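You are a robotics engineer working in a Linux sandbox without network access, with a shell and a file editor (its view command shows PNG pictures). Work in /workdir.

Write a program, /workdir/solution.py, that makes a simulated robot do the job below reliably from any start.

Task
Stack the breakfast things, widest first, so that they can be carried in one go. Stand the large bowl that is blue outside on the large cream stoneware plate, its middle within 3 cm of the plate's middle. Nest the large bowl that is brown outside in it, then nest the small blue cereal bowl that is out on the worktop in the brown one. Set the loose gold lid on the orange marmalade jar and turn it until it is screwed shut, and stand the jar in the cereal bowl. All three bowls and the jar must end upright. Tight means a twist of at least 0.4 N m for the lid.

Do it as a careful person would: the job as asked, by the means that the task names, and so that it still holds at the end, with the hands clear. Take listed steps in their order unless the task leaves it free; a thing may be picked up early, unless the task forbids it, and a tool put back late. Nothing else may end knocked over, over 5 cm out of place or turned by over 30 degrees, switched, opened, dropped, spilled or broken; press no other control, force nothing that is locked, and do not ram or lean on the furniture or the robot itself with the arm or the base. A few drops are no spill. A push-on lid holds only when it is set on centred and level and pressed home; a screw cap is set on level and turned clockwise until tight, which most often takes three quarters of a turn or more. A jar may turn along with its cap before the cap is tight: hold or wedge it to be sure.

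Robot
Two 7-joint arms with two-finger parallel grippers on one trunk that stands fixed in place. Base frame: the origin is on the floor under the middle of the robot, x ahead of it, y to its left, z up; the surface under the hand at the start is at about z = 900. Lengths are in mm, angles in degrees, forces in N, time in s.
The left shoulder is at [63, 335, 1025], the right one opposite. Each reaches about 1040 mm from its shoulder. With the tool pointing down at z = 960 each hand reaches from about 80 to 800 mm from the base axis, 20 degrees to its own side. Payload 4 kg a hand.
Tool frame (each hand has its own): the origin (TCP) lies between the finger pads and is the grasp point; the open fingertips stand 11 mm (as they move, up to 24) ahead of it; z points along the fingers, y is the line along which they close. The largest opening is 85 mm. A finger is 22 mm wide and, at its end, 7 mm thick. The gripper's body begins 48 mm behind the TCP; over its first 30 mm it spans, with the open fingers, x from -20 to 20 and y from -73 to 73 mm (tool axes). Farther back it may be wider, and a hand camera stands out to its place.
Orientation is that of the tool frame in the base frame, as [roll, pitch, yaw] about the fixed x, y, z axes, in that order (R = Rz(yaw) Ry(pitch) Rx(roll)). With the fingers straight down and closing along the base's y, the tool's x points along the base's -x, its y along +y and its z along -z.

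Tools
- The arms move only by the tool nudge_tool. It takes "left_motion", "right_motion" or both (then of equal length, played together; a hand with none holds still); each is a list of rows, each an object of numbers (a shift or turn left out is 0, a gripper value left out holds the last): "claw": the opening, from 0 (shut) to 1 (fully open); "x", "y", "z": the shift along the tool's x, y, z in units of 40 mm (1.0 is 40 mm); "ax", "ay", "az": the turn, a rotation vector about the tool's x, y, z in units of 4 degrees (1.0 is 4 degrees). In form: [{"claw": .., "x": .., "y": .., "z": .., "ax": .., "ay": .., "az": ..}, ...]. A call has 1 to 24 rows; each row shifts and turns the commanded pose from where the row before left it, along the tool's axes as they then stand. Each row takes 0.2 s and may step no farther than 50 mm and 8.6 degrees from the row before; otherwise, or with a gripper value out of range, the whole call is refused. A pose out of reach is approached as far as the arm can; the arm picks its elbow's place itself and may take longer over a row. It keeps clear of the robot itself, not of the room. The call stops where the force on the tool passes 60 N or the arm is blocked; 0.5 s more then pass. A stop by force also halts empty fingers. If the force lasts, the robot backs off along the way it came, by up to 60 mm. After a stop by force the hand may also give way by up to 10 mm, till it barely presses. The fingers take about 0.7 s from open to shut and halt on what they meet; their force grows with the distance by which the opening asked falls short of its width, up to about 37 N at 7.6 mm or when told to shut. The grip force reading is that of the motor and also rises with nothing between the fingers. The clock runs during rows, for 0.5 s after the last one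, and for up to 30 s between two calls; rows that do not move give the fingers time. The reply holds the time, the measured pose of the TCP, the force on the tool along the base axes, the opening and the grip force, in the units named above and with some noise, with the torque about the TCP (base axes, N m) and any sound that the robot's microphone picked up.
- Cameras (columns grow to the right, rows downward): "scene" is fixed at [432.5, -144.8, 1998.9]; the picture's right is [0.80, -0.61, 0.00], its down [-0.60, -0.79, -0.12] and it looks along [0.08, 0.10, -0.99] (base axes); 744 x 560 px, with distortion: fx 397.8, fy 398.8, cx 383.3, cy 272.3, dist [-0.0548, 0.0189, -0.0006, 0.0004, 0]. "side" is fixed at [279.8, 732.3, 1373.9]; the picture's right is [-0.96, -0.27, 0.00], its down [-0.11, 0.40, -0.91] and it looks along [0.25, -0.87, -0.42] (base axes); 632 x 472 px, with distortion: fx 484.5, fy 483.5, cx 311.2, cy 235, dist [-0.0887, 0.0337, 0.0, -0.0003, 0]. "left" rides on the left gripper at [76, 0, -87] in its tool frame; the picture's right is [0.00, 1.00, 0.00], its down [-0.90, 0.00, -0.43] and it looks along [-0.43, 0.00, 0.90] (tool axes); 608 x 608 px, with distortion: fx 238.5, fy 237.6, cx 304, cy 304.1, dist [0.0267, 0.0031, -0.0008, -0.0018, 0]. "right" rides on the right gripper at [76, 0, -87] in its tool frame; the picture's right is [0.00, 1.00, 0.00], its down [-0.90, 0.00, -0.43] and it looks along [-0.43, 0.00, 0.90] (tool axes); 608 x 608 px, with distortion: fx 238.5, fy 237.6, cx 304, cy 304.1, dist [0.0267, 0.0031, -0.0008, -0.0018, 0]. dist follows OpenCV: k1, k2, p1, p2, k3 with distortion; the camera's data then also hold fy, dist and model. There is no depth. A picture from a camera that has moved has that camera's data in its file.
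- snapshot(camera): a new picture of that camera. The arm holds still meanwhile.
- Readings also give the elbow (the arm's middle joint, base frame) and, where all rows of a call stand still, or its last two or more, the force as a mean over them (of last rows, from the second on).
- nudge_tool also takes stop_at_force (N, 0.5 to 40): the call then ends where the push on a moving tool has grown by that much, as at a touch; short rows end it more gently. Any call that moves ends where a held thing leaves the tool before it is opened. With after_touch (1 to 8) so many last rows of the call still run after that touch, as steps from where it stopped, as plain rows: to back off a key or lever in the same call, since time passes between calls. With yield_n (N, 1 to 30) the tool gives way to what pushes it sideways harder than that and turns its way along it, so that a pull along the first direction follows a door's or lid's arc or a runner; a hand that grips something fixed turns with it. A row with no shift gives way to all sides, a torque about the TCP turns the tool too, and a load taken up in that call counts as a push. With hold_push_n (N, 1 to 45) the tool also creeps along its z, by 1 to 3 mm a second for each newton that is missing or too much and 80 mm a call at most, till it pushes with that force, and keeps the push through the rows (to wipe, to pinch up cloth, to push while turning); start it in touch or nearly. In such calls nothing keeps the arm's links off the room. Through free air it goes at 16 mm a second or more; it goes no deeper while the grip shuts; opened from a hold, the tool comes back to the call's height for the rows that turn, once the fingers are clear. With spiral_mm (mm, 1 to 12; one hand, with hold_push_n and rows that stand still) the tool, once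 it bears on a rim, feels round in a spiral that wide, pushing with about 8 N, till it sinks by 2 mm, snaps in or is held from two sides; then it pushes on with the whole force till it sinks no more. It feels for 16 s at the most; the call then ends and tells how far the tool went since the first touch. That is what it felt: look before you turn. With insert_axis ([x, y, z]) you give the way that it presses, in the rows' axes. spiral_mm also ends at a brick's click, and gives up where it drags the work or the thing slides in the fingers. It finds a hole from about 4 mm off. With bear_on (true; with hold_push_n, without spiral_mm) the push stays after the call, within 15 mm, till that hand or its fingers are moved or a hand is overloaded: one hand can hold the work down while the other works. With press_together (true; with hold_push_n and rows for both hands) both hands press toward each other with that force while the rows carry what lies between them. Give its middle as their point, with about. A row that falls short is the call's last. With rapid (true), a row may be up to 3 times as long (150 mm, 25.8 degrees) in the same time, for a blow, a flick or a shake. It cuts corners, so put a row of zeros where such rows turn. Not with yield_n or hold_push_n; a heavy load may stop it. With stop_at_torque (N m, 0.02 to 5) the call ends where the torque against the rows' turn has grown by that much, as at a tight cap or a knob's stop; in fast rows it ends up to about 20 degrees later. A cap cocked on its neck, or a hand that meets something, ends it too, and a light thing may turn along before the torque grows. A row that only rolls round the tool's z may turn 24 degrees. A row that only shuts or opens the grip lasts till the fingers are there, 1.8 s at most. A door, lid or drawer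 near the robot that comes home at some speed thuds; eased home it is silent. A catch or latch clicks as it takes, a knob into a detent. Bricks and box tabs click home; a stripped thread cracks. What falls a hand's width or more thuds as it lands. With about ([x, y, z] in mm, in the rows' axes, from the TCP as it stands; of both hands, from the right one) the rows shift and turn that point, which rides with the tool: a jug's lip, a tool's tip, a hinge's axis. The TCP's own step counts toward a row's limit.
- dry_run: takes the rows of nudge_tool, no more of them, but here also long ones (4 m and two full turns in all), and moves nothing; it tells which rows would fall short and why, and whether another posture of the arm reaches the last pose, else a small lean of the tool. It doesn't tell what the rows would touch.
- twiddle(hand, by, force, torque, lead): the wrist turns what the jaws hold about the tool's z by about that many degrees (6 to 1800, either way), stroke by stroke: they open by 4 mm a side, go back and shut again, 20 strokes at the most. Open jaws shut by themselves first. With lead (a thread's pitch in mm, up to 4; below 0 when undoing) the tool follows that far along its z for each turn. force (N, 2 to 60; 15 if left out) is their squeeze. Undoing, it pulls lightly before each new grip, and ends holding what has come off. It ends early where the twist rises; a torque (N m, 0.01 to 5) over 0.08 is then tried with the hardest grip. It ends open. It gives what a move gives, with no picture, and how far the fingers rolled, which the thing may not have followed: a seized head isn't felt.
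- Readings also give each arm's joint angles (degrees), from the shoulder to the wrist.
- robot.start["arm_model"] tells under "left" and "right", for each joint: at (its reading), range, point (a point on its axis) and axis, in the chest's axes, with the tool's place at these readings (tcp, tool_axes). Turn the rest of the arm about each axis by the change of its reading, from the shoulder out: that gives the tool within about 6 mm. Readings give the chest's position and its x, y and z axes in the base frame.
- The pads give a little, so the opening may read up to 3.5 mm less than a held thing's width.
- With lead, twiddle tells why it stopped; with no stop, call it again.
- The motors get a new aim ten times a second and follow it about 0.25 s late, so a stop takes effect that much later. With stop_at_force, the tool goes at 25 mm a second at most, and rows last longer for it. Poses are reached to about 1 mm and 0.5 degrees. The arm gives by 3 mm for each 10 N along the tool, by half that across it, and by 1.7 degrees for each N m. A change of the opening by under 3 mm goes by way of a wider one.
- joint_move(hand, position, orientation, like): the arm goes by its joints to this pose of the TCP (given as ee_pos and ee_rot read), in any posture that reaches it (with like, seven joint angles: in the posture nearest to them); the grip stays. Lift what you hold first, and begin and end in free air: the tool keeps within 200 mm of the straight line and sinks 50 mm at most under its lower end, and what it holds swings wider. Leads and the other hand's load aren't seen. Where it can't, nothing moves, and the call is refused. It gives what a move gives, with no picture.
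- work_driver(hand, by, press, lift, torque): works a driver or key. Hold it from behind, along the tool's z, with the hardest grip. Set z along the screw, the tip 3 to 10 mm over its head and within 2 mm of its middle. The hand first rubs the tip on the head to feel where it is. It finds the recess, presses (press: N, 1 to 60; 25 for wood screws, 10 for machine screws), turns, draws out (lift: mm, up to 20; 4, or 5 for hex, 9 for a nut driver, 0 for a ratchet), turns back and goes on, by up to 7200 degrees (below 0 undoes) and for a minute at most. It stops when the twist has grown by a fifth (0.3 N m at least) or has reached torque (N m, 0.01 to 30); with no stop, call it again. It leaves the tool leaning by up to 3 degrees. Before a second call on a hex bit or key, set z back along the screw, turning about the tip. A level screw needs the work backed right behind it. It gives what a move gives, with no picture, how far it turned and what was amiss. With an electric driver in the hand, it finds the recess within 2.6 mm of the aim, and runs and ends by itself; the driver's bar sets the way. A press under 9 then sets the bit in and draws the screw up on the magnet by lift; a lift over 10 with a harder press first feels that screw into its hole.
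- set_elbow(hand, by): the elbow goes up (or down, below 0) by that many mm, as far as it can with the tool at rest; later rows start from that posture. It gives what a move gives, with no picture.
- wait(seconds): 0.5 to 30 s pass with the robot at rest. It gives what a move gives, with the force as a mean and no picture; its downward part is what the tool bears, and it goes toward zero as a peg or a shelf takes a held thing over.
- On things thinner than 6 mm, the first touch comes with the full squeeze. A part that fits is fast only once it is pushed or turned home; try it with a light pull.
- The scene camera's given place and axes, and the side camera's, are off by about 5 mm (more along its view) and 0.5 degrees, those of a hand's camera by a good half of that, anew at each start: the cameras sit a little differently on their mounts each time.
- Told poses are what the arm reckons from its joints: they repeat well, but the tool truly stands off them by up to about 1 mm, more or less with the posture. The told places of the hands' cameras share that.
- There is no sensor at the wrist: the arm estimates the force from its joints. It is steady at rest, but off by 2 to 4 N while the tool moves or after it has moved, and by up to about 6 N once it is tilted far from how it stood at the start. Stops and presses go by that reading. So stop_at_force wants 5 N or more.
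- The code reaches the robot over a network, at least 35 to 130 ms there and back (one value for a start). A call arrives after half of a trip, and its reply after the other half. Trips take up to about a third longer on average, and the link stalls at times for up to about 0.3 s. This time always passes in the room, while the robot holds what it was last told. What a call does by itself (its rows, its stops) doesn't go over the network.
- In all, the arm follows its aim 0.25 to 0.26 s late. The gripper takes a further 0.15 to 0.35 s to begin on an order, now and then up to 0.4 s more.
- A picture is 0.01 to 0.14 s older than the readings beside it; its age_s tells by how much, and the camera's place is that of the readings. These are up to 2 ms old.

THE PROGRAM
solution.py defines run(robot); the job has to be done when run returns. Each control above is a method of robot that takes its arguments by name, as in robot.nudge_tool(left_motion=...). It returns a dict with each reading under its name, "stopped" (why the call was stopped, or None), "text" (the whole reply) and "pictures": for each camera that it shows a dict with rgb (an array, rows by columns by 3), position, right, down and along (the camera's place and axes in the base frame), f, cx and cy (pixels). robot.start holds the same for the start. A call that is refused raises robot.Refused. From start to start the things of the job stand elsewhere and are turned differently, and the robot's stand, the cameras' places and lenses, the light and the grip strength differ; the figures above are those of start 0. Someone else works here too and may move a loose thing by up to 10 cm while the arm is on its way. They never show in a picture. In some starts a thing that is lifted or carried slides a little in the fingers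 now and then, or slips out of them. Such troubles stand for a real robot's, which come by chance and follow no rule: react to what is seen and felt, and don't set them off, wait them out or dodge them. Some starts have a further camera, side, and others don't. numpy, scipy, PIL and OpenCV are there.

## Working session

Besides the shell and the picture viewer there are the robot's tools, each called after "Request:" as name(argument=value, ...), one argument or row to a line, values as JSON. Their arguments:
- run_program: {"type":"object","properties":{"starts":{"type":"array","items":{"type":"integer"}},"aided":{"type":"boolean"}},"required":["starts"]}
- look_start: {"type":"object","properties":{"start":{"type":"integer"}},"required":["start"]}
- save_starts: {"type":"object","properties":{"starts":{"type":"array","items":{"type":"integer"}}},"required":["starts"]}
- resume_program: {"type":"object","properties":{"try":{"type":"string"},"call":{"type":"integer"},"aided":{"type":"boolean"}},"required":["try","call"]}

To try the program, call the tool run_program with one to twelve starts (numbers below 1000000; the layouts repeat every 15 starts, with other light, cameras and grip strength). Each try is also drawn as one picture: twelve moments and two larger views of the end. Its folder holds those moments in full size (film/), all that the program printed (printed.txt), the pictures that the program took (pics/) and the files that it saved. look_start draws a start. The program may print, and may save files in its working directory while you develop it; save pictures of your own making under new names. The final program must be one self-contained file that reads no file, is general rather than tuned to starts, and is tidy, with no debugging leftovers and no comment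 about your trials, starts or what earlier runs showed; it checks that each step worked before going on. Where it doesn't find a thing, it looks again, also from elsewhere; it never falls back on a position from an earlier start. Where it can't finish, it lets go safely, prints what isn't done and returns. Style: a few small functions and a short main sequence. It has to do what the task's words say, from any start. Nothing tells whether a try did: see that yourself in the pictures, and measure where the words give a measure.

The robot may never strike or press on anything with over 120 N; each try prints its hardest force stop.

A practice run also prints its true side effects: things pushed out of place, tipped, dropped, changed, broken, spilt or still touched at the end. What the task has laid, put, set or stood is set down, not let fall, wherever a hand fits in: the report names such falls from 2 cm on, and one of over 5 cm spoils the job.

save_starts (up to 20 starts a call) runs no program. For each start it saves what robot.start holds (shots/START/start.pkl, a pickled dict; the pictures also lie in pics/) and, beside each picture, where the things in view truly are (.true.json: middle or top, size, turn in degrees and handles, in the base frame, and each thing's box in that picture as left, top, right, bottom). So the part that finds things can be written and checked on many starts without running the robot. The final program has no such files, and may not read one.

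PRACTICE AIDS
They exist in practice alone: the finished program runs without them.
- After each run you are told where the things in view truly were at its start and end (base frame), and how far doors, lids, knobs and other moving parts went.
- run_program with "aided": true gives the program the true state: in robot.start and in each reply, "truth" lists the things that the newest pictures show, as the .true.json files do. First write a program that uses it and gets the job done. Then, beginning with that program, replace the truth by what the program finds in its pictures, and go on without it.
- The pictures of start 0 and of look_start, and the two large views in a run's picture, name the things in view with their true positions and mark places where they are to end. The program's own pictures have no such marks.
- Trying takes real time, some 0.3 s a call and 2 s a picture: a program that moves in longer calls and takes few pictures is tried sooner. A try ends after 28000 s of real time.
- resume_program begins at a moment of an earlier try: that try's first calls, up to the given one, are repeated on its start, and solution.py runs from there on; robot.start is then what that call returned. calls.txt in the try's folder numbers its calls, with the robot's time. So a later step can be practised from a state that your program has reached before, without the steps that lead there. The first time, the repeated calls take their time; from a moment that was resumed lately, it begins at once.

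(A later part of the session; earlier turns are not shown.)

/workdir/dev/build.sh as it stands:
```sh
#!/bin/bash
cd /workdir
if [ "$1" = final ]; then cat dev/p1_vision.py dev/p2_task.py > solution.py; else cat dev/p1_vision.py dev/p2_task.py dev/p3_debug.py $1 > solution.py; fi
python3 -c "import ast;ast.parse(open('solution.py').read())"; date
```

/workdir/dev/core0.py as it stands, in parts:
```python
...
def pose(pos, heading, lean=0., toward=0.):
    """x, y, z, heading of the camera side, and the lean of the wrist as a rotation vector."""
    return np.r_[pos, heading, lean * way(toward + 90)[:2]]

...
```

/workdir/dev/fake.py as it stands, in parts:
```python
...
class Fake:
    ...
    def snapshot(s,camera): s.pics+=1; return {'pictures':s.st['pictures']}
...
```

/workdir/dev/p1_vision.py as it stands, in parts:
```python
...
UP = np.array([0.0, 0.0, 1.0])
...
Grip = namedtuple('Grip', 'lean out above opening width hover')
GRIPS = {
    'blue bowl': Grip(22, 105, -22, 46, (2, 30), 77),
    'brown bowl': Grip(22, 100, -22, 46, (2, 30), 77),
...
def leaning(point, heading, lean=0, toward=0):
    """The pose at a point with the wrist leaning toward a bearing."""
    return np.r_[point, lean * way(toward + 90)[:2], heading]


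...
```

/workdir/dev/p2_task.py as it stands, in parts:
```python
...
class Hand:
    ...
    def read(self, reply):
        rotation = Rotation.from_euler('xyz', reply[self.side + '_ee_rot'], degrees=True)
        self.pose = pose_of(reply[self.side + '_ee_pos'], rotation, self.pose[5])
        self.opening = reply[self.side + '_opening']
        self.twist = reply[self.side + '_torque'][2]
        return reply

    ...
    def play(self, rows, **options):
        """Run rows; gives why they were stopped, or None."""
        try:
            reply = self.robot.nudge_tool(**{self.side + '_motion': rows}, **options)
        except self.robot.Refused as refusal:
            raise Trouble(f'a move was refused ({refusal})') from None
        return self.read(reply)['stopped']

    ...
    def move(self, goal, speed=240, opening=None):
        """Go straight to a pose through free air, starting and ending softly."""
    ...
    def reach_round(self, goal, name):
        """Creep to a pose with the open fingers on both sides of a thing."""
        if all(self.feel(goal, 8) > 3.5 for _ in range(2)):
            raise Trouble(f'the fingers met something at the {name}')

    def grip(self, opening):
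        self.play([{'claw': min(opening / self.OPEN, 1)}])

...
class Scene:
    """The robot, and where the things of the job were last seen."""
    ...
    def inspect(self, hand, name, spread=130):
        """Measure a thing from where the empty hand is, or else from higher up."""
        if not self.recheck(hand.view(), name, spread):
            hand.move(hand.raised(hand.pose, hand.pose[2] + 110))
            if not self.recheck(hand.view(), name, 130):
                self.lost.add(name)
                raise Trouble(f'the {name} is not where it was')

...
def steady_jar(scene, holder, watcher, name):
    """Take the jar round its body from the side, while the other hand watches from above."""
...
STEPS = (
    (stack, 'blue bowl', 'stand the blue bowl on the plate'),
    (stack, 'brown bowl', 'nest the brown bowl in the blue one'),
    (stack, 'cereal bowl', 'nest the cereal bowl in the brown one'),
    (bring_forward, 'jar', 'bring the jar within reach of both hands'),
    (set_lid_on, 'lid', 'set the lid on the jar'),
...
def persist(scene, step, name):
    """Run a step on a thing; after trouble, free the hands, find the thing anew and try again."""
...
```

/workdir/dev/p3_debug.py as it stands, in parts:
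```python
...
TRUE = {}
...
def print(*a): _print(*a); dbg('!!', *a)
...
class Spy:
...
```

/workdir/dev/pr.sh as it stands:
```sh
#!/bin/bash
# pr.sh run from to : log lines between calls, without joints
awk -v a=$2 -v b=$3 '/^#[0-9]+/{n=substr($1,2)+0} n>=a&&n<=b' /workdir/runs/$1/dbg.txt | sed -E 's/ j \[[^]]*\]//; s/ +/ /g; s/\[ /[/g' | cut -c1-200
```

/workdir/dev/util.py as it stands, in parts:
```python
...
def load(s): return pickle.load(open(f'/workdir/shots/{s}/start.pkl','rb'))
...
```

Request:
run_program(
  starts=[7,11,13,14],
  aided=true,
)

```text
start 7: the program ran to its end; ended at 237 s after 169 calls; force stops 0; side effects: none; picture: runs/015_start7/film.png
truly, at the start (base frame, mm): serving bowl middle [420.0, 220.0, 950.0], turned -90.0 degrees; large stoneware plate middle [440.0, -50.0, 912.0], turned -90.0 degrees; serving bowl middle [375.0, -347.0, 950.0], turned -174.0 degrees; serving bowl top [420.0, 220.0, 908.0], turned -90.0 degrees; cereal bowl middle [788.0, 169.0, 934.0], turned 80.0 degrees; serving bowl brown top [375.0, -347.0, 908.0], turned -174.0 degrees; orange marmalade jar middle [630.0, 40.0, 951.0], turned -90.0 degrees; dirty bowl top [788.0, 169.0, 908.0], turned 80.0 degrees; mug middle [400.0, 432.0, 947.0], turned -90.0 degrees; lid middle [630.0, 180.0, 907.0], turned -90.0 degrees
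truly, at the end (base frame, mm): serving bowl middle [512.0, 218.0, 950.0], turned -95.0 degrees; large stoneware plate middle [440.0, -50.0, 912.0], turned -90.0 degrees; serving bowl middle [370.0, -349.0, 950.0], turned -172.0 degrees; serving bowl top [512.0, 218.0, 908.0], turned -95.0 degrees; cereal bowl middle [788.0, 169.0, 934.0], turned 80.0 degrees; serving bowl brown top [370.0, -349.0, 908.0], turned -172.0 degrees; orange marmalade jar middle [630.0, 40.0, 951.0], turned -90.0 degrees; dirty bowl top [788.0, 169.0, 908.0], turned 80.0 degrees; mug middle [400.0, 432.0, 947.0], turned -90.0 degrees; notepad middle [597.0, -420.0, 904.0], turned -90.0 degrees; dish brush middle [400.0, -700.0, 920.0], turned -90.0 degrees; sink plug middle [580.0, 495.0, 914.0], turned -90.0 degrees; mug middle [625.0, -590.0, 947.0], turned -120.0 degrees
blue bowl d40 f17.6 o17.0 t0 | z20: o19.6 t5 F-7.6; z45: o19.6 t5 F-7.3; z70: o19.6 t5 F-7.1;
blue bowl d34 f20.9 o15.5 t1 | z20: o19.6 t7 F-4.3; z45: o20.4 t11 F-6.8; z70: o20.4 t11 F-7.3;
blue bowl d28 f21.1 o13.3 t0 | z20: o16.3 t8 F-5.2; z45: o18.9 t12 F-8.0; z70: o18.9 t13 F-7.7;
blue bowl d22 f22.0 o11.5 t0 | z20: o15.5 t8 F-6.4; z45: o18.9 t17 F-7.7; z70: o18.9 t17 F-7.6;
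brown bowl d40 f18.4 o16.3 t1 | z20: o18.9 t5 F-8.0; z45: o18.9 t4 F-8.9; z70: o18.9 t4 F-8.3;
brown bowl d34 f20.7 o15.5 t0 | z20: o18.9 t7 F-7.0; z45: o20.4 t10 F-8.6; z70: o20.4 t10 F-7.4;
brown bowl d28 f21.7 o13.3 t1 | z20: o16.3 t7 F-6.7; z45: o18.9 t12 F-7.7; z70: o18.9 t13 F-9.3;
brown bowl d22 f22.1 o14.1 t1 | z20: o15.9 t4 F-8.5; z45: o16.3 t6 F-9.3; z70: o16.6 t7 F-6.8;

start 11: the program ran to its end; ended at 234 s after 170 calls; force stops 0; side effects: none; picture: runs/015_start11/film.png
truly, at the start (base frame, mm): serving bowl middle [415.0, 149.0, 950.0], turned -83.0 degrees; large stoneware plate middle [433.0, -158.0, 912.0], turned -177.0 degrees; serving bowl middle [399.0, -437.0, 950.0], turned 98.0 degrees; serving bowl top [415.0, 149.0, 908.0], turned -83.0 degrees; cereal bowl middle [821.0, 94.0, 934.0], turned -177.0 degrees; serving bowl brown top [399.0, -437.0, 908.0], turned 98.0 degrees; orange marmalade jar middle [630.0, -10.0, 951.0], turned -90.0 degrees; dirty bowl top [821.0, 94.0, 908.0], turned -177.0 degrees; mug middle [400.0, 382.0, 947.0], turned -90.0 degrees; lid middle [630.0, 130.0, 907.0], turned -90.0 degrees
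truly, at the end (base frame, mm): serving bowl middle [447.0, 76.0, 950.0], turned -80.0 degrees; large stoneware plate middle [433.0, -158.0, 912.0], turned -177.0 degrees; serving bowl middle [400.0, -443.0, 950.0], turned 95.0 degrees; serving bowl top [447.0, 76.0, 908.0], turned -80.0 degrees; cereal bowl middle [821.0, 94.0, 934.0], turned -177.0 degrees; serving bowl brown top [400.0, -443.0, 908.0], turned 95.0 degrees; orange marmalade jar middle [630.0, -10.0, 951.0], turned -90.0 degrees; dirty bowl top [821.0, 94.0, 908.0], turned -177.0 degrees; mug middle [400.0, 382.0, 947.0], turned -90.0 degrees; dish brush middle [400.0, -750.0, 920.0], turned -90.0 degrees; notepad middle [597.0, -470.0, 904.0], turned -90.0 degrees; sink plug middle [580.0, 445.0, 914.0], turned -90.0 degrees; mug middle [625.0, -640.0, 947.0], turned -120.0 degrees
blue bowl d40 f15.8 o17.7 t1 | z20: o20.5 t5 F-7.0; z45: o20.5 t6 F-7.0; z70: o20.5 t5 F-7.3;
blue bowl d34 f18.9 o15.2 t1 | z20: o19.1 t7 F-4.0; z45: o20.0 t10 F-6.8; z70: o20.0 t11 F-6.9;
blue bowl d28 f19.0 o15.2 t0 | z20: o18.4 t8 F-3.2; z45: o20.5 t14 F-6.9; z70: o20.5 t13 F-6.5;
blue bowl d22 f19.7 o13.1 t0 | z20: o16.8 t8 F-6.5; z45: o20.0 t17 F-7.5; z70: o20.5 t17 F-8.1;
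brown bowl d40 f16.2 o16.8 t1 | z20: o18.9 t3 F-6.5; z45: o18.9 t3 F-5.1; z70: o18.9 t3 F-6.9;
brown bowl d34 f18.7 o15.2 t1 | z20: o18.9 t7 F-4.2; z45: o20.0 t9 F-6.5; z70: o20.0 t9 F-6.0;
brown bowl d28 f18.5 o14.0 t0 | z20: o17.2 t8 F-4.0; z45: o19.1 t12 F-5.4; z70: o19.1 t12 F-6.5;
brown bowl d22 f19.5 o12.4 t1 | z20: o15.6 t6 F-6.6; z45: o18.4 t14 F-6.8; z70: o18.4 t15 F-7.5;

start 13: the program ran to its end; ended at 223 s after 159 calls; force stops 0; side effects: none; picture: runs/015_start13/film.png
truly, at the start (base frame, mm): serving bowl middle [450.0, 262.0, 950.0], turned 1.0 degrees; large stoneware plate middle [490.0, 0.0, 912.0], turned -90.0 degrees; serving bowl middle [446.0, -333.0, 950.0], turned -113.0 degrees; serving bowl top [450.0, 262.0, 908.0], turned 1.0 degrees; cereal bowl middle [875.0, 220.0, 934.0], turned -90.0 degrees; serving bowl brown top [446.0, -333.0, 908.0], turned -113.0 degrees; orange marmalade jar middle [680.0, 90.0, 951.0], turned -90.0 degrees; dirty bowl top [875.0, 220.0, 908.0], turned -90.0 degrees; mug middle [450.0, 482.0, 947.0], turned -90.0 degrees
truly, at the end (base frame, mm): serving bowl middle [452.0, 269.0, 950.0], turned 5.0 degrees; large stoneware plate middle [490.0, 0.0, 912.0], turned -90.0 degrees; serving bowl middle [443.0, -331.0, 950.0], turned -109.0 degrees; serving bowl top [452.0, 269.0, 908.0], turned 5.0 degrees; cereal bowl middle [875.0, 220.0, 934.0], turned -90.0 degrees; serving bowl brown top [443.0, -331.0, 908.0], turned -109.0 degrees; orange marmalade jar middle [680.0, 90.0, 951.0], turned -90.0 degrees; dirty bowl top [875.0, 220.0, 908.0], turned -90.0 degrees; mug middle [450.0, 482.0, 947.0], turned -90.0 degrees; dish brush middle [450.0, -650.0, 920.0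], turned -90.0 degrees; notepad middle [647.0, -370.0, 904.0], turned -90.0 degrees; mug middle [675.0, -540.0, 947.0], turned -120.0 degrees; sink plug middle [630.0, 545.0, 914.0], turned -90.0 degrees
blue bowl d40 f16.6 o17.2 t1 | z20: o19.6 t5 F-6.9; z45: o19.6 t5 F-8.4; z70: o19.6 t5 F-7.6;
blue bowl d34 f19.0 o14.4 t1 | z20: o18.4 t7 F-6.3; z45: o19.2 t10 F-7.1; z70: o19.2 t10 F-7.0;
blue bowl d28 f18.5 o14.8 t0 | z20: o17.6 t7 F-6.0; z45: o20.0 t13 F-7.7; z70: o20.0 t13 F-7.7;
blue bowl d22 f20.4 o12.0 t0 | z20: o16.0 t8 F-5.8; z45: o18.8 t17 F-7.6; z70: o18.8 t16 F-6.8;
brown bowl d40 f15.7 o18.0 t1 | z20: o20.4 t5 F-6.9; z45: o20.4 t4 F-6.3; z70: o20.4 t5 F-7.3;
brown bowl d34 f19.4 o16.4 t1 | z20: o20.0 t7 F-6.0; z45: o21.2 t10 F-6.8; z70: o21.2 t10 F-6.7;
brown bowl d28 f19.1 o15.2 t1 | z20: o18.0 t7 F-5.8; z45: o20.8 t13 F-6.3; z70: o20.8 t13 F-6.5;
brown bowl d22 f20.1 o13.2 t0 | z20: o17.2 t8 F-6.1; z45: o20.0 t16 F-7.0; z70: o20.0 t16 F-7.5;

start 14: the program ran to its end; ended at 228 s after 162 calls; force stops 0; side effects: none; picture: runs/015_start14/film.png
truly, at the start (base frame, mm): serving bowl middle [396.0, 170.0, 950.0], turned -180.0 degrees; large stoneware plate middle [440.0, -100.0, 912.0], turned -90.0 degrees; serving bowl middle [394.0, -396.0, 950.0], turned -94.0 degrees; serving bowl top [396.0, 170.0, 908.0], turned -180.0 degrees; cereal bowl middle [799.0, 126.0, 934.0], turned 69.0 degrees; serving bowl brown top [394.0, -396.0, 908.0], turned -94.0 degrees; orange marmalade jar middle [630.0, -10.0, 951.0], turned -90.0 degrees; dirty bowl top [799.0, 126.0, 908.0], turned 69.0 degrees; mug middle [400.0, 382.0, 947.0], turned -90.0 degrees; lid middle [630.0, 130.0, 907.0], turned -90.0 degrees
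truly, at the end (base frame, mm): serving bowl middle [402.0, 176.0, 950.0], turned -175.0 degrees; large stoneware plate middle [440.0, -100.0, 912.0], turned -90.0 degrees; serving bowl middle [385.0, -386.0, 950.0], turned -85.0 degrees; serving bowl top [402.0, 176.0, 908.0], turned -175.0 degrees; cereal bowl middle [799.0, 126.0, 934.0], turned 69.0 degrees; serving bowl brown top [385.0, -386.0, 908.0], turned -85.0 degrees; orange marmalade jar middle [630.0, -10.0, 951.0], turned -90.0 degrees; dirty bowl top [799.0, 126.0, 908.0], turned 69.0 degrees; mug middle [400.0, 382.0, 947.0], turned -90.0 degrees; notepad middle [597.0, -470.0, 904.0], turned -90.0 degrees; sink plug middle [580.0, 445.0, 914.0], turned -90.0 degrees; dish brush middle [400.0, -750.0, 920.0], turned -90.0 degrees; mug middle [625.0, -640.0, 947.0], turned -120.0 degrees
blue bowl d40 f16.8 o17.6 t0 | z20: o20.0 t5 F-5.8; z45: o20.0 t5 F-6.3; z70: o20.0 t5 F-6.0;
blue bowl d34 f19.8 o16.8 t0 | z20: o20.8 t7 F-1.9; z45: o21.6 t11 F-6.3; z70: o21.6 t11 F-7.2;
blue bowl d28 f20.4 o14.0 t0 | z20: o17.2 t7 F-3.9; z45: o19.2 t14 F-6.0; z70: o19.6 t13 F-5.8;
blue bowl d22 f21.3 o12.0 t0 | z20: o14.8 t7 F-4.3; z45: o18.8 t16 F-5.9; z70: o18.8 t17 F-7.0;
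brown bowl d40 f16.8 o18.0 t2 | z20: o20.4 t5 F-6.5; z45: o20.4 t4 F-7.0; z70: o20.4 t4 F-6.5;
brown bowl d34 f19.5 o16.4 t1 | z20: o19.6 t7 F-5.0; z45: o20.8 t9 F-7.7; z70: o20.8 t9 F-7.7;
brown bowl d28 f20.2 o13.2 t2 | z20: o16.4 t7 F-5.5; z45: o18.8 t11 F-8.2; z70: o18.8 t12 F-6.6;
brown bowl d22 f20.7 o12.0 t1 | z20: o14.8 t6 F-7.7; z45: o14.8 t6 F-8.4; z70: o15.2 t6 F-7.9;
```

```bash
cd /workdir && python3 - <<'E'
import re
p=open('dev/p1_vision.py').read()
p=p.replace("'blue bowl': Grip(22, 105, -22, 46, (2, 30), 77),","'blue bowl': Grip(29, 96, -38, 46, (2, 36), 93),")
open('dev/p1_vision.py','w').write(p)
E
cat > dev/e9.py <<'E'

def run(robot):
    r = Spy(robot); scene = Scene(r)
    scene.homes['brown bowl'] = scene.places['brown bowl']
    for k in (0, 3, 4): persist(scene, *STEPS[k][:2])
    name = 'closed jar'
    hand, holder = scene.hands
    steady_jar(scene, holder, hand, name)
    start = 25 * hand.sign + 45
    hand.move(leaning(scene.places[name][:3] + 100 * UP, start))
    hand.move(leaning(scene.places[name][:3] + 40 * UP, start), 100)
    scene.inspect(hand, name, 20)
    hand.reach_round(leaning(scene.places[name][:3] + 5 * UP, start), name)
    def tr(tag):
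        t = [r.last['left_torque'][2], r.last['right_torque'][2]]; f = r.last['left_finger_force'], r.last['right_finger_force']
        r.snapshot(camera='left'); print(r.n, tag, round(hand.pose[5], 1), 'T', t, 'f', f, 'lid', TRUE['lid']['yaw'], 'jar', TRUE['jar']['yaw'])
    tr('free')
    for stroke in range(4):
        hand.grip(0)
        if stroke < 3:
            hand.play([{'az': 1, 'z': 0.033 / 40}] * 20); tr('stroke')
        else:
            for k in range(14):
                hand.play([{'az': .5}] * 2 + [{}] * 3); tr('step')
        hand.grip(hand.opening + 12); tr('open')
        hand.play([{'az': (hand.pose[5] - start) / 20}] * 5)
E
dev/build.sh dev/e9.py
```

```text
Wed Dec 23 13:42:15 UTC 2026
```

Request:
run_program(
  starts=[11,13],
  aided=true,
)

```text
start 11: the program crashed; ended at 708 s after 572 calls; force stops 0; side effects: none; picture: runs/016_start11/film.png
truly, at the start (base frame, mm): serving bowl middle [415.0, 149.0, 950.0], turned -83.0 degrees; large stoneware plate middle [433.0, -158.0, 912.0], turned -177.0 degrees; serving bowl middle [399.0, -437.0, 950.0], turned 98.0 degrees; serving bowl top [415.0, 149.0, 908.0], turned -83.0 degrees; cereal bowl middle [821.0, 94.0, 934.0], turned -177.0 degrees; serving bowl brown top [399.0, -437.0, 908.0], turned 98.0 degrees; orange marmalade jar middle [630.0, -10.0, 951.0], turned -90.0 degrees; dirty bowl top [821.0, 94.0, 908.0], turned -177.0 degrees; mug middle [400.0, 382.0, 947.0], turned -90.0 degrees; lid middle [630.0, 130.0, 907.0], turned -90.0 degrees
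truly, at the end (base frame, mm): serving bowl middle [435.0, -156.0, 958.0], turned -83.0 degrees; large stoneware plate middle [433.0, -158.0, 912.0], turned -177.0 degrees; serving bowl middle [399.0, -437.0, 950.0], turned 98.0 degrees; serving bowl top [435.0, -156.0, 916.0], turned -83.0 degrees; cereal bowl middle [821.0, 94.0, 934.0], turned -177.0 degrees; serving bowl brown top [399.0, -437.0, 908.0], turned 98.0 degrees; orange marmalade jar middle [630.0, -10.0, 951.0], turned -90.0 degrees; dirty bowl top [821.0, 94.0, 908.0], turned -177.0 degrees; mug middle [400.0, 382.0, 947.0], turned -90.0 degrees; lid middle [630.0, 130.0, 907.0], turned -90.0 degrees; sink plug middle [580.0, 445.0, 914.0], turned -90.0 degrees
truly, parts that move: wall cupboard light button slides from 0 (shut) to 2 (open) mm: -0 at the start, -0 to -0 on the way, -0 at the end
Trouble: the blue bowl stands askew
Trouble: the plate is not where it was
Trouble: the plate is nowhere to be seen
Trouble: the plate is nowhere to be seen
Trouble: the plate is nowhere to be seen
Trouble: the plate is nowhere to be seen
Trouble: the plate is nowhere to be seen
Trouble: the plate is nowhere to be seen
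Trouble: the plate is nowhere to be seen
Trouble: the plate is nowhere to be seen
Trouble: the plate is nowhere to be seen
Trouble: the plate is nowhere to be seen
Trouble: the plate is nowhere to be seen
Trouble: the plate is nowhere to be seen
Trouble: the plate is nowhere to be seen
Trouble: the plate is nowhere to be seen
Trouble: the plate is nowhere to be seen
Trouble: the plate is nowhere to be seen
Trouble: the plate is nowhere to be seen
Trouble: the plate is nowhere to be seen
Trouble: the plate is nowhere to be seen
Traceback (most recent call last):
  File "solution.py", line 972, in run
    steady_jar(scene, holder, hand, name)
    ~~~~~~~~~~^^^^^^^^^^^^^^^^^^^^^^^^^^^
  File "solution.py", line 801, in steady_jar
    watcher.travel(watcher.over(scene.places[name], -70 * watcher.sign), watcher.OPEN)
                                ~~~~~~~~~~~~^^^^^^
KeyError: 'closed jar'

start 13: the program ran to its end; ended at 278 s after 189 calls; force stops 0; side effects: jam jar is still touched; picture: runs/016_start13/film.png
truly, at the start (base frame, mm): serving bowl middle [450.0, 262.0, 950.0], turned 1.0 degrees; large stoneware plate middle [490.0, 0.0, 912.0], turned -90.0 degrees; serving bowl middle [446.0, -333.0, 950.0], turned -113.0 degrees; serving bowl top [450.0, 262.0, 908.0], turned 1.0 degrees; cereal bowl middle [875.0, 220.0, 934.0], turned -90.0 degrees; serving bowl brown top [446.0, -333.0, 908.0], turned -113.0 degrees; orange marmalade jar middle [680.0, 90.0, 951.0], turned -90.0 degrees; dirty bowl top [875.0, 220.0, 908.0], turned -90.0 degrees; mug middle [450.0, 482.0, 947.0], turned -90.0 degrees
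truly, at the end (base frame, mm): serving bowl middle [491.0, 0.0, 958.0], turned -2.0 degrees; large stoneware plate middle [490.0, 0.0, 912.0], turned -90.0 degrees; serving bowl middle [446.0, -333.0, 950.0], turned -113.0 degrees; serving bowl top [491.0, 0.0, 916.0], turned -2.0 degrees; cereal bowl middle [875.0, 220.0, 934.0], turned -90.0 degrees; serving bowl brown top [446.0, -333.0, 908.0], turned -113.0 degrees; orange marmalade jar middle [493.0, 277.0, 952.0], turned -100.0 degrees; dirty bowl top [875.0, 220.0, 908.0], turned -90.0 degrees; lid middle [493.0, 277.0, 1000.0], turned -5.0 degrees; mug middle [450.0, 482.0, 947.0], turned -90.0 degrees; sink plug middle [630.0, 545.0, 914.0], turned -90.0 degrees; sponge middle [752.0, 463.0, 916.0]; steel scourer middle [800.0, 378.0, 916.0]
truly, parts that move: wall cupboard light button slides from 0 (shut) to 2 (open) mm: -0 at the start, -0 to -0 on the way, -0 at the end; spray bottle trigger turns from 0 (shut) to 20 (open) degrees: -0 at the start, -0 to -0 on the way, -0 at the end; washing-up liquid flip lid turns from 0 (shut) to 150 (open) degrees: -0 at the start, -0 to -0 on the way, -0 at the end
Trouble: the blue bowl has slid in the fingers
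Trouble: the blue bowl has slid in the fingers
139 free 70.2 T [0.03, -0.98] f (0.0, 20.9) lid -84.0 jar -89.0
142 stroke -10.2 T [-0.01, -0.84] f (20.7, 20.7) lid -164.0 jar -89.0
144 open -10.1 T [-0.1, -0.93] f (0.1, 21.0) lid -164.0 jar -89.0
148 stroke -10.0 T [-0.02, -0.85] f (20.4, 20.7) lid 116.0 jar -89.0
150 open -10.0 T [-0.07, -0.75] f (0.1, 21.0) lid 116.0 jar -89.0
154 stroke -9.9 T [0.11, -0.89] f (20.4, 20.3) lid 36.0 jar -89.0
156 open -9.9 T [-0.03, -1.1] f (0.1, 21.2) lid 36.0 jar -89.0
160 step 66.1 T [0.19, -0.95] f (20.3, 20.6) lid 32.0 jar -89.0
162 step 62.3 T [0.23, -1.02] f (20.9, 21.5) lid 28.0 jar -89.0
164 step 58.6 T [0.43, -1.22] f (20.7, 20.3) lid 25.0 jar -90.0
166 step 54.6 T [0.42, -1.14] f (20.9, 20.8) lid 21.0 jar -90.0
168 step 51.0 T [0.44, -1.16] f (20.8, 21.1) lid 17.0 jar -90.0
170 step 46.5 T [0.19, -1.13] f (19.8, 20.8) lid 17.0 jar -90.0
172 step 42.9 T [0.6, -1.38] f (19.2, 20.3) lid 16.0 jar -90.0
174 step 38.9 T [0.62, -1.54] f (18.7, 21.1) lid 13.0 jar -90.0
176 step 35.2 T [0.75, -1.7] f (19.3, 20.4) lid 10.0 jar -90.0
178 step 31.5 T [0.63, -1.84] f (19.3, 20.6) lid 6.0 jar -90.0
180 step 27.7 T [0.88, -1.89] f (19.2, 20.8) lid 3.0 jar -91.0
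182 step 23.6 T [0.89, -1.86] f (19.4, 20.7) lid 1.0 jar -94.0
184 step 19.1 T [0.66, -1.82] f (20.2, 20.9) lid -2.0 jar -97.0
186 step 15.0 T [0.55, -1.54] f (19.7, 21.1) lid -6.0 jar -101.0
188 open 14.0 T [-0.05, -0.74] f (0.1, 20.6) lid -5.0 jar -100.0
```

```bash
cd /workdir && dev/pr.sh 016_start11 0 42 | cut -c1-190; cat dev/ov.py; dev/pr.sh 016_start13 5 40 | grep -E " H |!!|grip<pick" | cut -c1-190
```

```text
 S plate 3 [434. -156. 924.] 0.87
 S blue bowl 3 [416. 150. 1000.] 0.72
 S brown bowl 3 [400. -439. 1000.] 0.78
 S cereal bowl 3 [820. 95. 968.] 0.61
 S jar 3 [622. -7. 1003.] 0.78
 S lid 3 [630. 130. 914.] 0.88
#1 6.4 r move<travel [353.4 -258.7 1219.8] F [0.9 1.2 0.6] Tz 0.05 o 85.1 0.1 
#2 11.8 r move<travel [359. -370.2 1219.7] F [1.7 0.6 0.9] Tz -0.06 o 85.1 0.1 
#3 15.9 l move<travel [331.4 129.4 1164.3] F [1.5 -0.8 0.3] Tz 0.07 o 46.5 0.2 
#4 20.1 l move<travel [303.7 145.8 1136.3] F [1.9 -0.7 1.1] Tz 0.15 o 46.5 0.1 
#5 24.3 l move<travel [275.3 162.2 1109.9] F [0.6 -0.4 0.6] Tz 0.06 o 46.5 0.1 
#6 26.1 l move<travel [275.2 162.4 1043.6] F [0.9 -0.6 0.6] Tz 0.12 o 46.5 0.0 
#7 snap left
 S blue bowl 1 [416. 148. 1000.] 0.68
 M blue bowl [416. 150. 1000. 0. 0.] -> [415.5 149.4 1000.3 -0.1 -0.2] seen 0.84 match 0.98 n1 TRUE [415 149 950] top 1000.0 tilt 0 yaw -83.0
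#8 27.2 l move<pick_up [285.2 160.3 1024.9] F [1.8 -0.9 0.2] Tz 0.08 o 46.5 0.1 
#9 31.0 l feel<<genexpr> [320.6 158.1 961.9] F [0.9 -0.1 1.1] Tz 0.09 o 46.5 0.0 
#10 32.4 l grip<pick_up [320.7 157.7 962.2] F [2.2 -0.8 1.9] Tz 0.06 o 17.7 16.8 
#11 33.4 l move<carry [320.5 158.2 980.4] F [-0.4 0.7 -5.5] Tz -0.1 o 20.0 15.2 
#12 34.4 l check_hold<carry [320.8 158.1 980.5] F [-0.1 0.7 -5.9] Tz -0.08 o 20.0 14.9 
#13 snap left
 H blue bowl [415.7 150. 1017.4 -0.1 0.5] -> [420.1 151. 1004.9 0.2 6.3] seen 0.62 match 0.97 n33 TRUE [412 150 956] top 1006.0 tilt 7 yaw -83.0
#14 37.1 l move<carry [320.2 157.9 1001.4] F [1.4 -0.5 -7.4] Tz 0.15 o 20.0 14.9 
#15 snap left
 H blue bowl [419.7 150.8 1025.1 0.1 6.7] -> [420. 150.9 1024.4 0.3 7. ] seen 0.62 match 0.96 n1 TRUE [411 150 975] top 1025.0 tilt 7 yaw -83.0
#16 38.3 l move<carry [319.8 158. 1025.8] F [1.3 -0.5 -7.2] Tz 0.07 o 20.5 14.7 
#17 snap left
 H blue bowl [419.2 151. 1050.3 0.4 6. ] -> [418.6 151. 1050.9 0.4 6.1] seen 0.62 match 0.83 n1 TRUE [411 150 1001] top 1051.0 tilt 6 yaw -83.0
#18 39.5 l move<carry [319.7 157.7 1048.1] F [2.2 -1.2 -7.7] Tz 0.06 o 20.5 14.3 
#19 snap left
 H blue bowl [418.5 150.7 1073.2 0.4 6.1] -> [418.6 150.8 1073.2 0.4 6.1] seen 0.62 match 0.89 n1 TRUE [411 150 1024] top 1074.0 tilt 6 yaw -83.0
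#20 47.5 l move<carry [339. -148.8 1037.5] F [1.7 -0.4 -7.6] Tz 0.1 o 20.5 14.7 
#21 snap left
 H blue bowl [434.5 -155.9 1073.3 -0.1 -0.2] -> [434.1 -156.3 1073.6 -0.2 -0.1] seen 0.62 match 0.95 n1 TRUE [432 -157 1023] top 1073.0 tilt 0 yaw -83.0
 S plate 1 [434. -158. 924.] 0.65
 M plate [434. -156. 924. 0. 0.] -> [433. -157.8 923.8 -0. -0. ] seen 0.46 match 0.95 n1 TRUE [433 -158 912] top 924.0 tilt 0 yaw -177.0
#22 49.6 l move<carry [337.6 -151.3 1005.3] F [1.2 -0.7 -7.8] Tz 0.15 o 20.5 14.8 
#23 snap left
 H blue bowl [432.8 -158. 1041. -0.1 0.1] -> [430.3 -158.4 1042.4 -1. 0.1] seen 0.62 match 0.77 n33 TRUE [431 -159 990] top 1040.0 tilt 0 yaw -82.0
#24 52.3 l move<carry [340.5 -149.9 992.3] F [1.6 -0.8 -6.2] Tz 0.1 o 20.5 14.7 
#25 54.4 l feel<set_down [340.6 -150.8 972.5] F [1.5 -0.2 -4.3] Tz 0.0 o 20.0 14.6 TOUCH 
#26 56.4 l grip<let_go [341.1 -149.3 971.2] F [1.4 0.3 0.8] Tz -0.02 o 31.3 0.1 
#27 59.1 l move<let_go [281.5 -146.7 1055.7] F [1.6 -0.7 -0.4] Tz 0.0 o 31.3 0.0 
#28 snap left
 S blue bowl 1 [430.8 -156.4 1010.7] 0.61
 M blue bowl [432.8 -158.4 1010.7 0.1 -0.7] -> [434.3 -155.7 1008.6 -0.2 -0. ] seen 0.81 match 0.99 n1 TRUE [434 -157 958] top 1008.0 tilt 0 yaw -82.0
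#29 62.5 l move<stack [350.3 -113. 1199.2] F [1.1 0.4 -0.4] Tz 0.05 o 31.3 0.0 
#30 snap left
 S plate 1 [457. -193.8 923.8] 0.66
 M plate [433. -157.8 923.8 -0. -0. ] -> [458.6 -191.3 924.2 -0. -0. ] seen 0.88 match 0.90 n3 TRUE [433 -158 912] top 924.0 tilt 0 yaw -177.0
!! Trouble: the blue bowl stands askew
#31 66.6 l move<travel [358.8 369.8 1221.1] F [1.7 -1.6 0.1] Tz 0.0 o 31.3 0.1 
#32 69.2 r move<travel [401.7 -85.7 1138. ] F [0.5 0.1 0. ] Tz 0.11 o 85.1 0.0 
#33 70.2 r move<travel [401.9 -87.4 1138.2] F [2.2 -0.7 -0.7] Tz -0.04 o 85.1 0.1 
#34 snap right
 S blue bowl 1 [432.3 -155.7 1008.2] 0.53
 M blue bowl [434.3 -155.7 1008.2 0. 0. ] -> [432.3 -152. 1008.6 -4. -2. ] seen 0.88 match 0.98 n1 TRUE [434 -157 958] top 1008.0 tilt 0 yaw -82.0
#35 72.6 r move<travel [290.8 -161.9 1110.9] F [0.7 1.8 -0.2] Tz -0.08 o 46.0 0.1 
#36 74.1 r move<travel [290.4 -160.9 1047.3] F [0.8 1.3 0.7] Tz 0.14 o 46.5 0.1 
#37 snap right
 S blue bowl 1 [436.3 -156. 1008.6] 0.68
 M blue bowl [432.3 -152. 1008.6 -4. -2. ] -> [434.4 -155.9 1008.9 0.4 -0.8] seen 0.82 match 0.99 n1 TRUE [434 -157 958] top 1008.0 tilt 0 yaw -82.0
#38 75.5 r move<pick_up [304.2 -167.3 1032.1] F [0.3 1.7 -0.1] Tz 0.08 o 46.0 0.1 
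#39 79.3 r feel<<genexpr> [339.9 -164. 969.2] F [0.2 2.8 -0.5] Tz 0.05 o 46.0 0.1 
#40 81.2 r grip<pick_up [339.8 -163.4 969.6] F [2.8 2.1 2.3] Tz -0.05 o 16.1 16.5 
#41 82.1 r move<carry [339.7 -164.3 986.8] F [2.3 1.8 -7.3] Tz -0.03 o 18.4 16.0 
#42 83.1 r check_hold<carry [340.2 -163.8 987. ] F [1.3 1.7 -7.6] Tz -0.07 o 18.4 14.7 
# overlay: python3 dev/ov.py run call[,call..]  -> draws guesses/results of the M lines after these snapshots
import sys,re,glob,pickle; sys.path.insert(0,'dev')
from util import *; from mont import mont
exec(open('dev/p1_vision.py').read())
def picfile(run,call,cam=None):
    log=pickle.load(open(f'{run}/log.pkl','rb'))
    e=[e for e in log if e['call']==call][0]; cam=cam or e['cams'][0]
    k=[x for x in log if cam in x['cams']].index(e) if False else [x['call'] for x in log if cam in x['cams']].index(call)
    return sorted(glob.glob(f'{run}/pics/*_{cam}.png'))[k]
def nums(s): return np.array([float(x) for x in re.findall(r'-?\d+\.?\d*',s)])
if __name__=='__main__':
    run=glob.glob('runs/'+sys.argv[1])[0]; L=open(run+'/dbg.txt').read().split('\n'); ims=[]
    for call in map(int,sys.argv[2].split(',')):
        p=readpic(picfile(run,call)); im=p['rgb'][...,::-1].copy(); v=View(p)
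        i=[k for k,l in enumerate(L) if l.startswith(f'#{call} ')][0]+1
        while L[i].startswith('    '):
            m=re.match(r'\s+M ([a-z ]+) \[(.*?)\] -> (None|\[.*?\])',L[i]); i+=1
            if not m: continue
            for txt,col in((m[2],(0,0,255)),(m[3],(0,255,0))):
                if txt=='None': continue
                pl=nums(txt)
                for q in v.project(pl[:3]+tilt(pl).apply(SHAPES[m[1]].edge*way(np.arange(0,360,4)))): cv2.circle(im,tuple(np.round(q).astype(int).tolist()),1,col,-1)
        cv2.putText(im,str(call),(5,25),0,0.8,(0,255,255),2); ims.append(im)
    mont(ims,min(len(ims),int(sys.argv[3]) if len(sys.argv)>3 else 3),'tmp/ov.png',(608,608))
#9 31.3 l grip<pick_up [371.2 315.9 961.2] F [2.1 -0.9 0.8] Tz -0.25 o 17.6 16.1 
 H blue bowl [449.5 261.5 1017.8 -0. 0.1] -> [449.1 258.3 1006.2 3.6 5.3] seen 0.48 match 0.88 n33 TRUE [445 262 955] top 1005.0 tilt 6 yaw -1.0
 H blue bowl [448.3 259. 1027.6 3.8 5.6] -> [449.6 257.9 1022. 5.2 7.4] seen 0.62 match 0.99 n33 TRUE [443 263 972] top 1022.0 tilt 9 yaw -1.0
 H blue bowl [449.8 256.9 1045.6 4.7 6.4] -> [449.6 257.3 1045.9 4.7 6.6] seen 0.62 match 0.84 n1 TRUE [444 262 995] top 1045.0 tilt 8 yaw -1.0
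 H blue bowl [449.7 257. 1073.9 4.6 6.8] -> [452.6 257.1 1072.8 4.2 6.6] seen 0.62 match 0.85 n1 TRUE [444 262 1023] top 1073.0 tilt 8 yaw -1.0
!! Trouble: the blue bowl has slid in the fingers
#33 68.2 l grip<pick_up [354.7 236.5 962.8] F [0.6 1. 3.4] Tz 0.06 o 18.0 17.1 
 H blue bowl [446.8 262.6 1019.9 -0.4 -0. ] -> [448.9 263.4 1005.9 -2.3 6.8] seen 0.58 match 0.89 n33 TRUE [443 262 956] top 1006.0 tilt 7 yaw -1.0
 H blue bowl [449.1 263.5 1024.5 -2.5 7.4] -> [449.7 263.6 1022.7 -2.7 8.4] seen 0.62 match 0.93 n1 TRUE [442 262 973] top 1023.0 tilt 9 yaw -1.0
 H blue bowl [449.3 263.4 1045.6 -2.7 7.9] -> [449.9 264.3 1044.8 -2.7 7.9] seen 0.62 match 0.93 n1 TRUE [442 262 995] top 1045.0 tilt 8 yaw -1.0
```

```bash
cd /workdir && sed -i 's/\\s+M (/\\s+[MH] (/' dev/ov.py && python3 dev/ov.py 016_start11 30,23
```

```text
(no output)
```

View /workdir/tmp/ov.png

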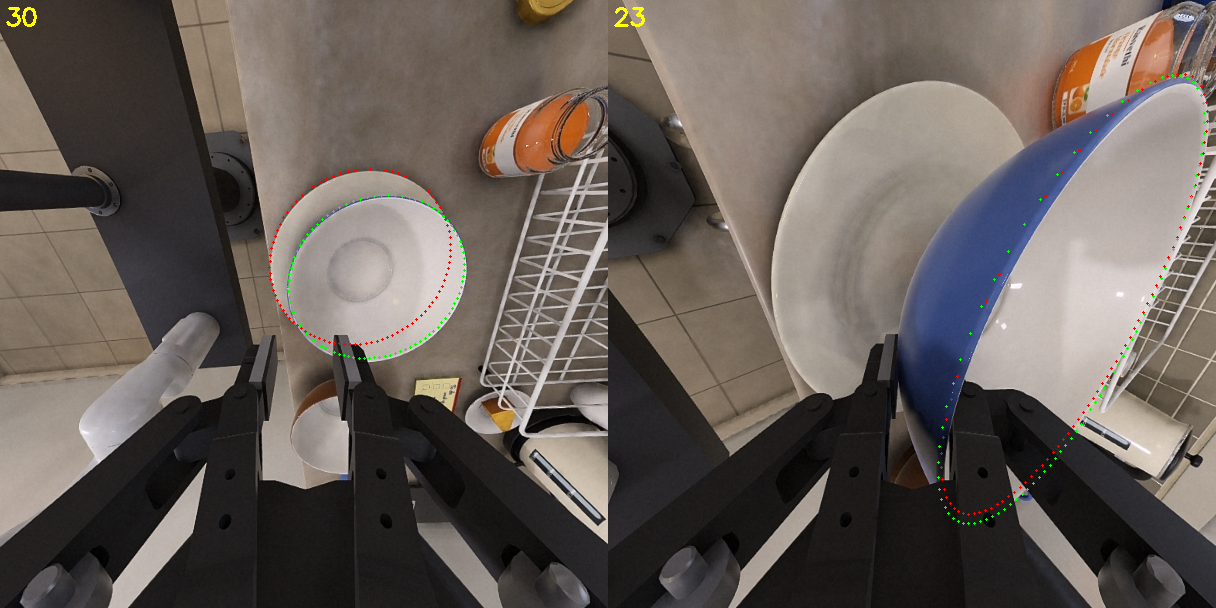

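```bash
cd /workdir && cat > dev/tr.py <<'E'
# true middles of the stack's things at the pictures of a run: tr.py run from to
import sys,pickle
log=pickle.load(open(f'runs/{sys.argv[1]}/log.pkl','rb')); last=None
for e in log:
    if not int(sys.argv[2])<=e['call']<=int(sys.argv[3]): continue
    s=''
    for o in e.get('truth',[]):
        if 'centre' in o and o['name'] in('serving bowl','cereal bowl','large stoneware plate'):
            s+=f" | {int(max(o['size']))} {[int(v) for v in o['centre']]} t{o['tilt']}"
    if s!=last: print(e['call'],s)
    last=s
E
python3 dev/tr.py 013_start1 52 110; echo; python3 dev/tr.py 013_start5 46 60; echo; python3 dev/tr.py 013_start3 60 130
```

```text
52  | 220 [428, -59, 958] t0 | 279 [427, -60, 912] t0 | 210 [424, -62, 1015] t7 | 150 [793, 174, 934] t0
58  | 220 [428, -59, 958] t0 | 279 [427, -60, 912] t0 | 210 [422, -63, 986] t8 | 150 [793, 174, 934] t0
65  | 220 [426, -60, 958] t0 | 279 [427, -60, 912] t0 | 210 [411, -70, 986] t18 | 150 [793, 174, 934] t0
72  | 220 [426, -60, 958] t0 | 279 [427, -60, 912] t0 | 210 [416, -65, 987] t6 | 150 [793, 174, 934] t0
79  | 220 [425, -61, 958] t0 | 279 [427, -60, 912] t0 | 210 [415, -66, 987] t7 | 150 [793, 174, 934] t0
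92  | 220 [425, -61, 958] t0 | 279 [427, -60, 912] t0 | 210 [418, -64, 987] t4 | 150 [793, 174, 934] t0
102  | 220 [425, -61, 958] t0 | 279 [427, -60, 912] t0 | 210 [418, -64, 987] t4 | 150 [796, 172, 958] t4
104  | 220 [425, -61, 958] t0 | 279 [427, -60, 912] t0 | 210 [418, -64, 987] t4 | 150 [796, 172, 984] t4
106  | 220 [425, -61, 958] t0 | 279 [427, -60, 912] t0 | 210 [418, -64, 987] t4 | 150 [795, 172, 1033] t4
108  | 220 [425, -61, 958] t0 | 279 [427, -60, 912] t0 | 210 [418, -64, 987] t4 | 150 [795, 172, 1120] t4
110  | 220 [425, -61, 958] t0 | 279 [427, -60, 912] t0 | 210 [418, -64, 987] t4 | 150 [424, -64, 1119] t12

46  | 220 [391, -50, 958] t0 | 279 [390, -50, 912] t0 | 210 [385, -53, 1016] t7 | 150 [730, 181, 934] t0
52  | 220 [391, -51, 958] t0 | 279 [390, -50, 912] t0 | 210 [371, -59, 987] t19 | 150 [730, 181, 934] t0
59  | 220 [391, -51, 958] t0 | 279 [390, -50, 912] t0 | 210 [385, -54, 987] t4 | 150 [730, 181, 934] t0

62  | 220 [389, -100, 958] t0 | 279 [390, -100, 912] t0 | 210 [364, -439, 950] t0 | 150 [775, 120, 934] t0
71  | 220 [389, -100, 958] t0 | 279 [390, -100, 912] t0 | 210 [336, -387, 950] t0 | 150 [775, 120, 934] t0
79  | 220 [389, -100, 958] t0 | 279 [390, -100, 912] t0 | 210 [336, -388, 970] t0 | 150 [775, 120, 934] t0
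81  | 220 [389, -100, 958] t0 | 279 [390, -100, 912] t0 | 210 [337, -389, 992] t1 | 150 [775, 120, 934] t0
83  | 220 [389, -100, 958] t0 | 279 [390, -100, 912] t0 | 210 [336, -389, 1042] t1 | 150 [775, 120, 934] t0
85  | 220 [389, -100, 958] t0 | 279 [390, -100, 912] t0 | 210 [336, -389, 1106] t1 | 150 [775, 120, 934] t0
87  | 220 [389, -100, 958] t0 | 279 [390, -100, 912] t0 | 210 [383, -102, 1108] t7 | 150 [775, 120, 934] t0
89  | 220 [389, -100, 958] t0 | 279 [390, -100, 912] t0 | 210 [383, -103, 1014] t7 | 150 [775, 120, 934] t0
95  | 220 [389, -100, 958] t0 | 279 [390, -100, 912] t0 | 210 [383, -104, 986] t6 | 150 [775, 120, 934] t0
102  | 220 [387, -101, 958] t0 | 279 [390, -100, 912] t0 | 210 [381, -105, 986] t7 | 150 [775, 120, 934] t0
108  | 220 [385, -102, 958] t0 | 279 [390, -100, 912] t0 | 210 [375, -108, 986] t10 | 150 [775, 120, 934] t0
114  | 220 [381, -105, 958] t0 | 279 [390, -100, 912] t0 | 210 [368, -112, 987] t12 | 150 [775, 120, 934] t0
```

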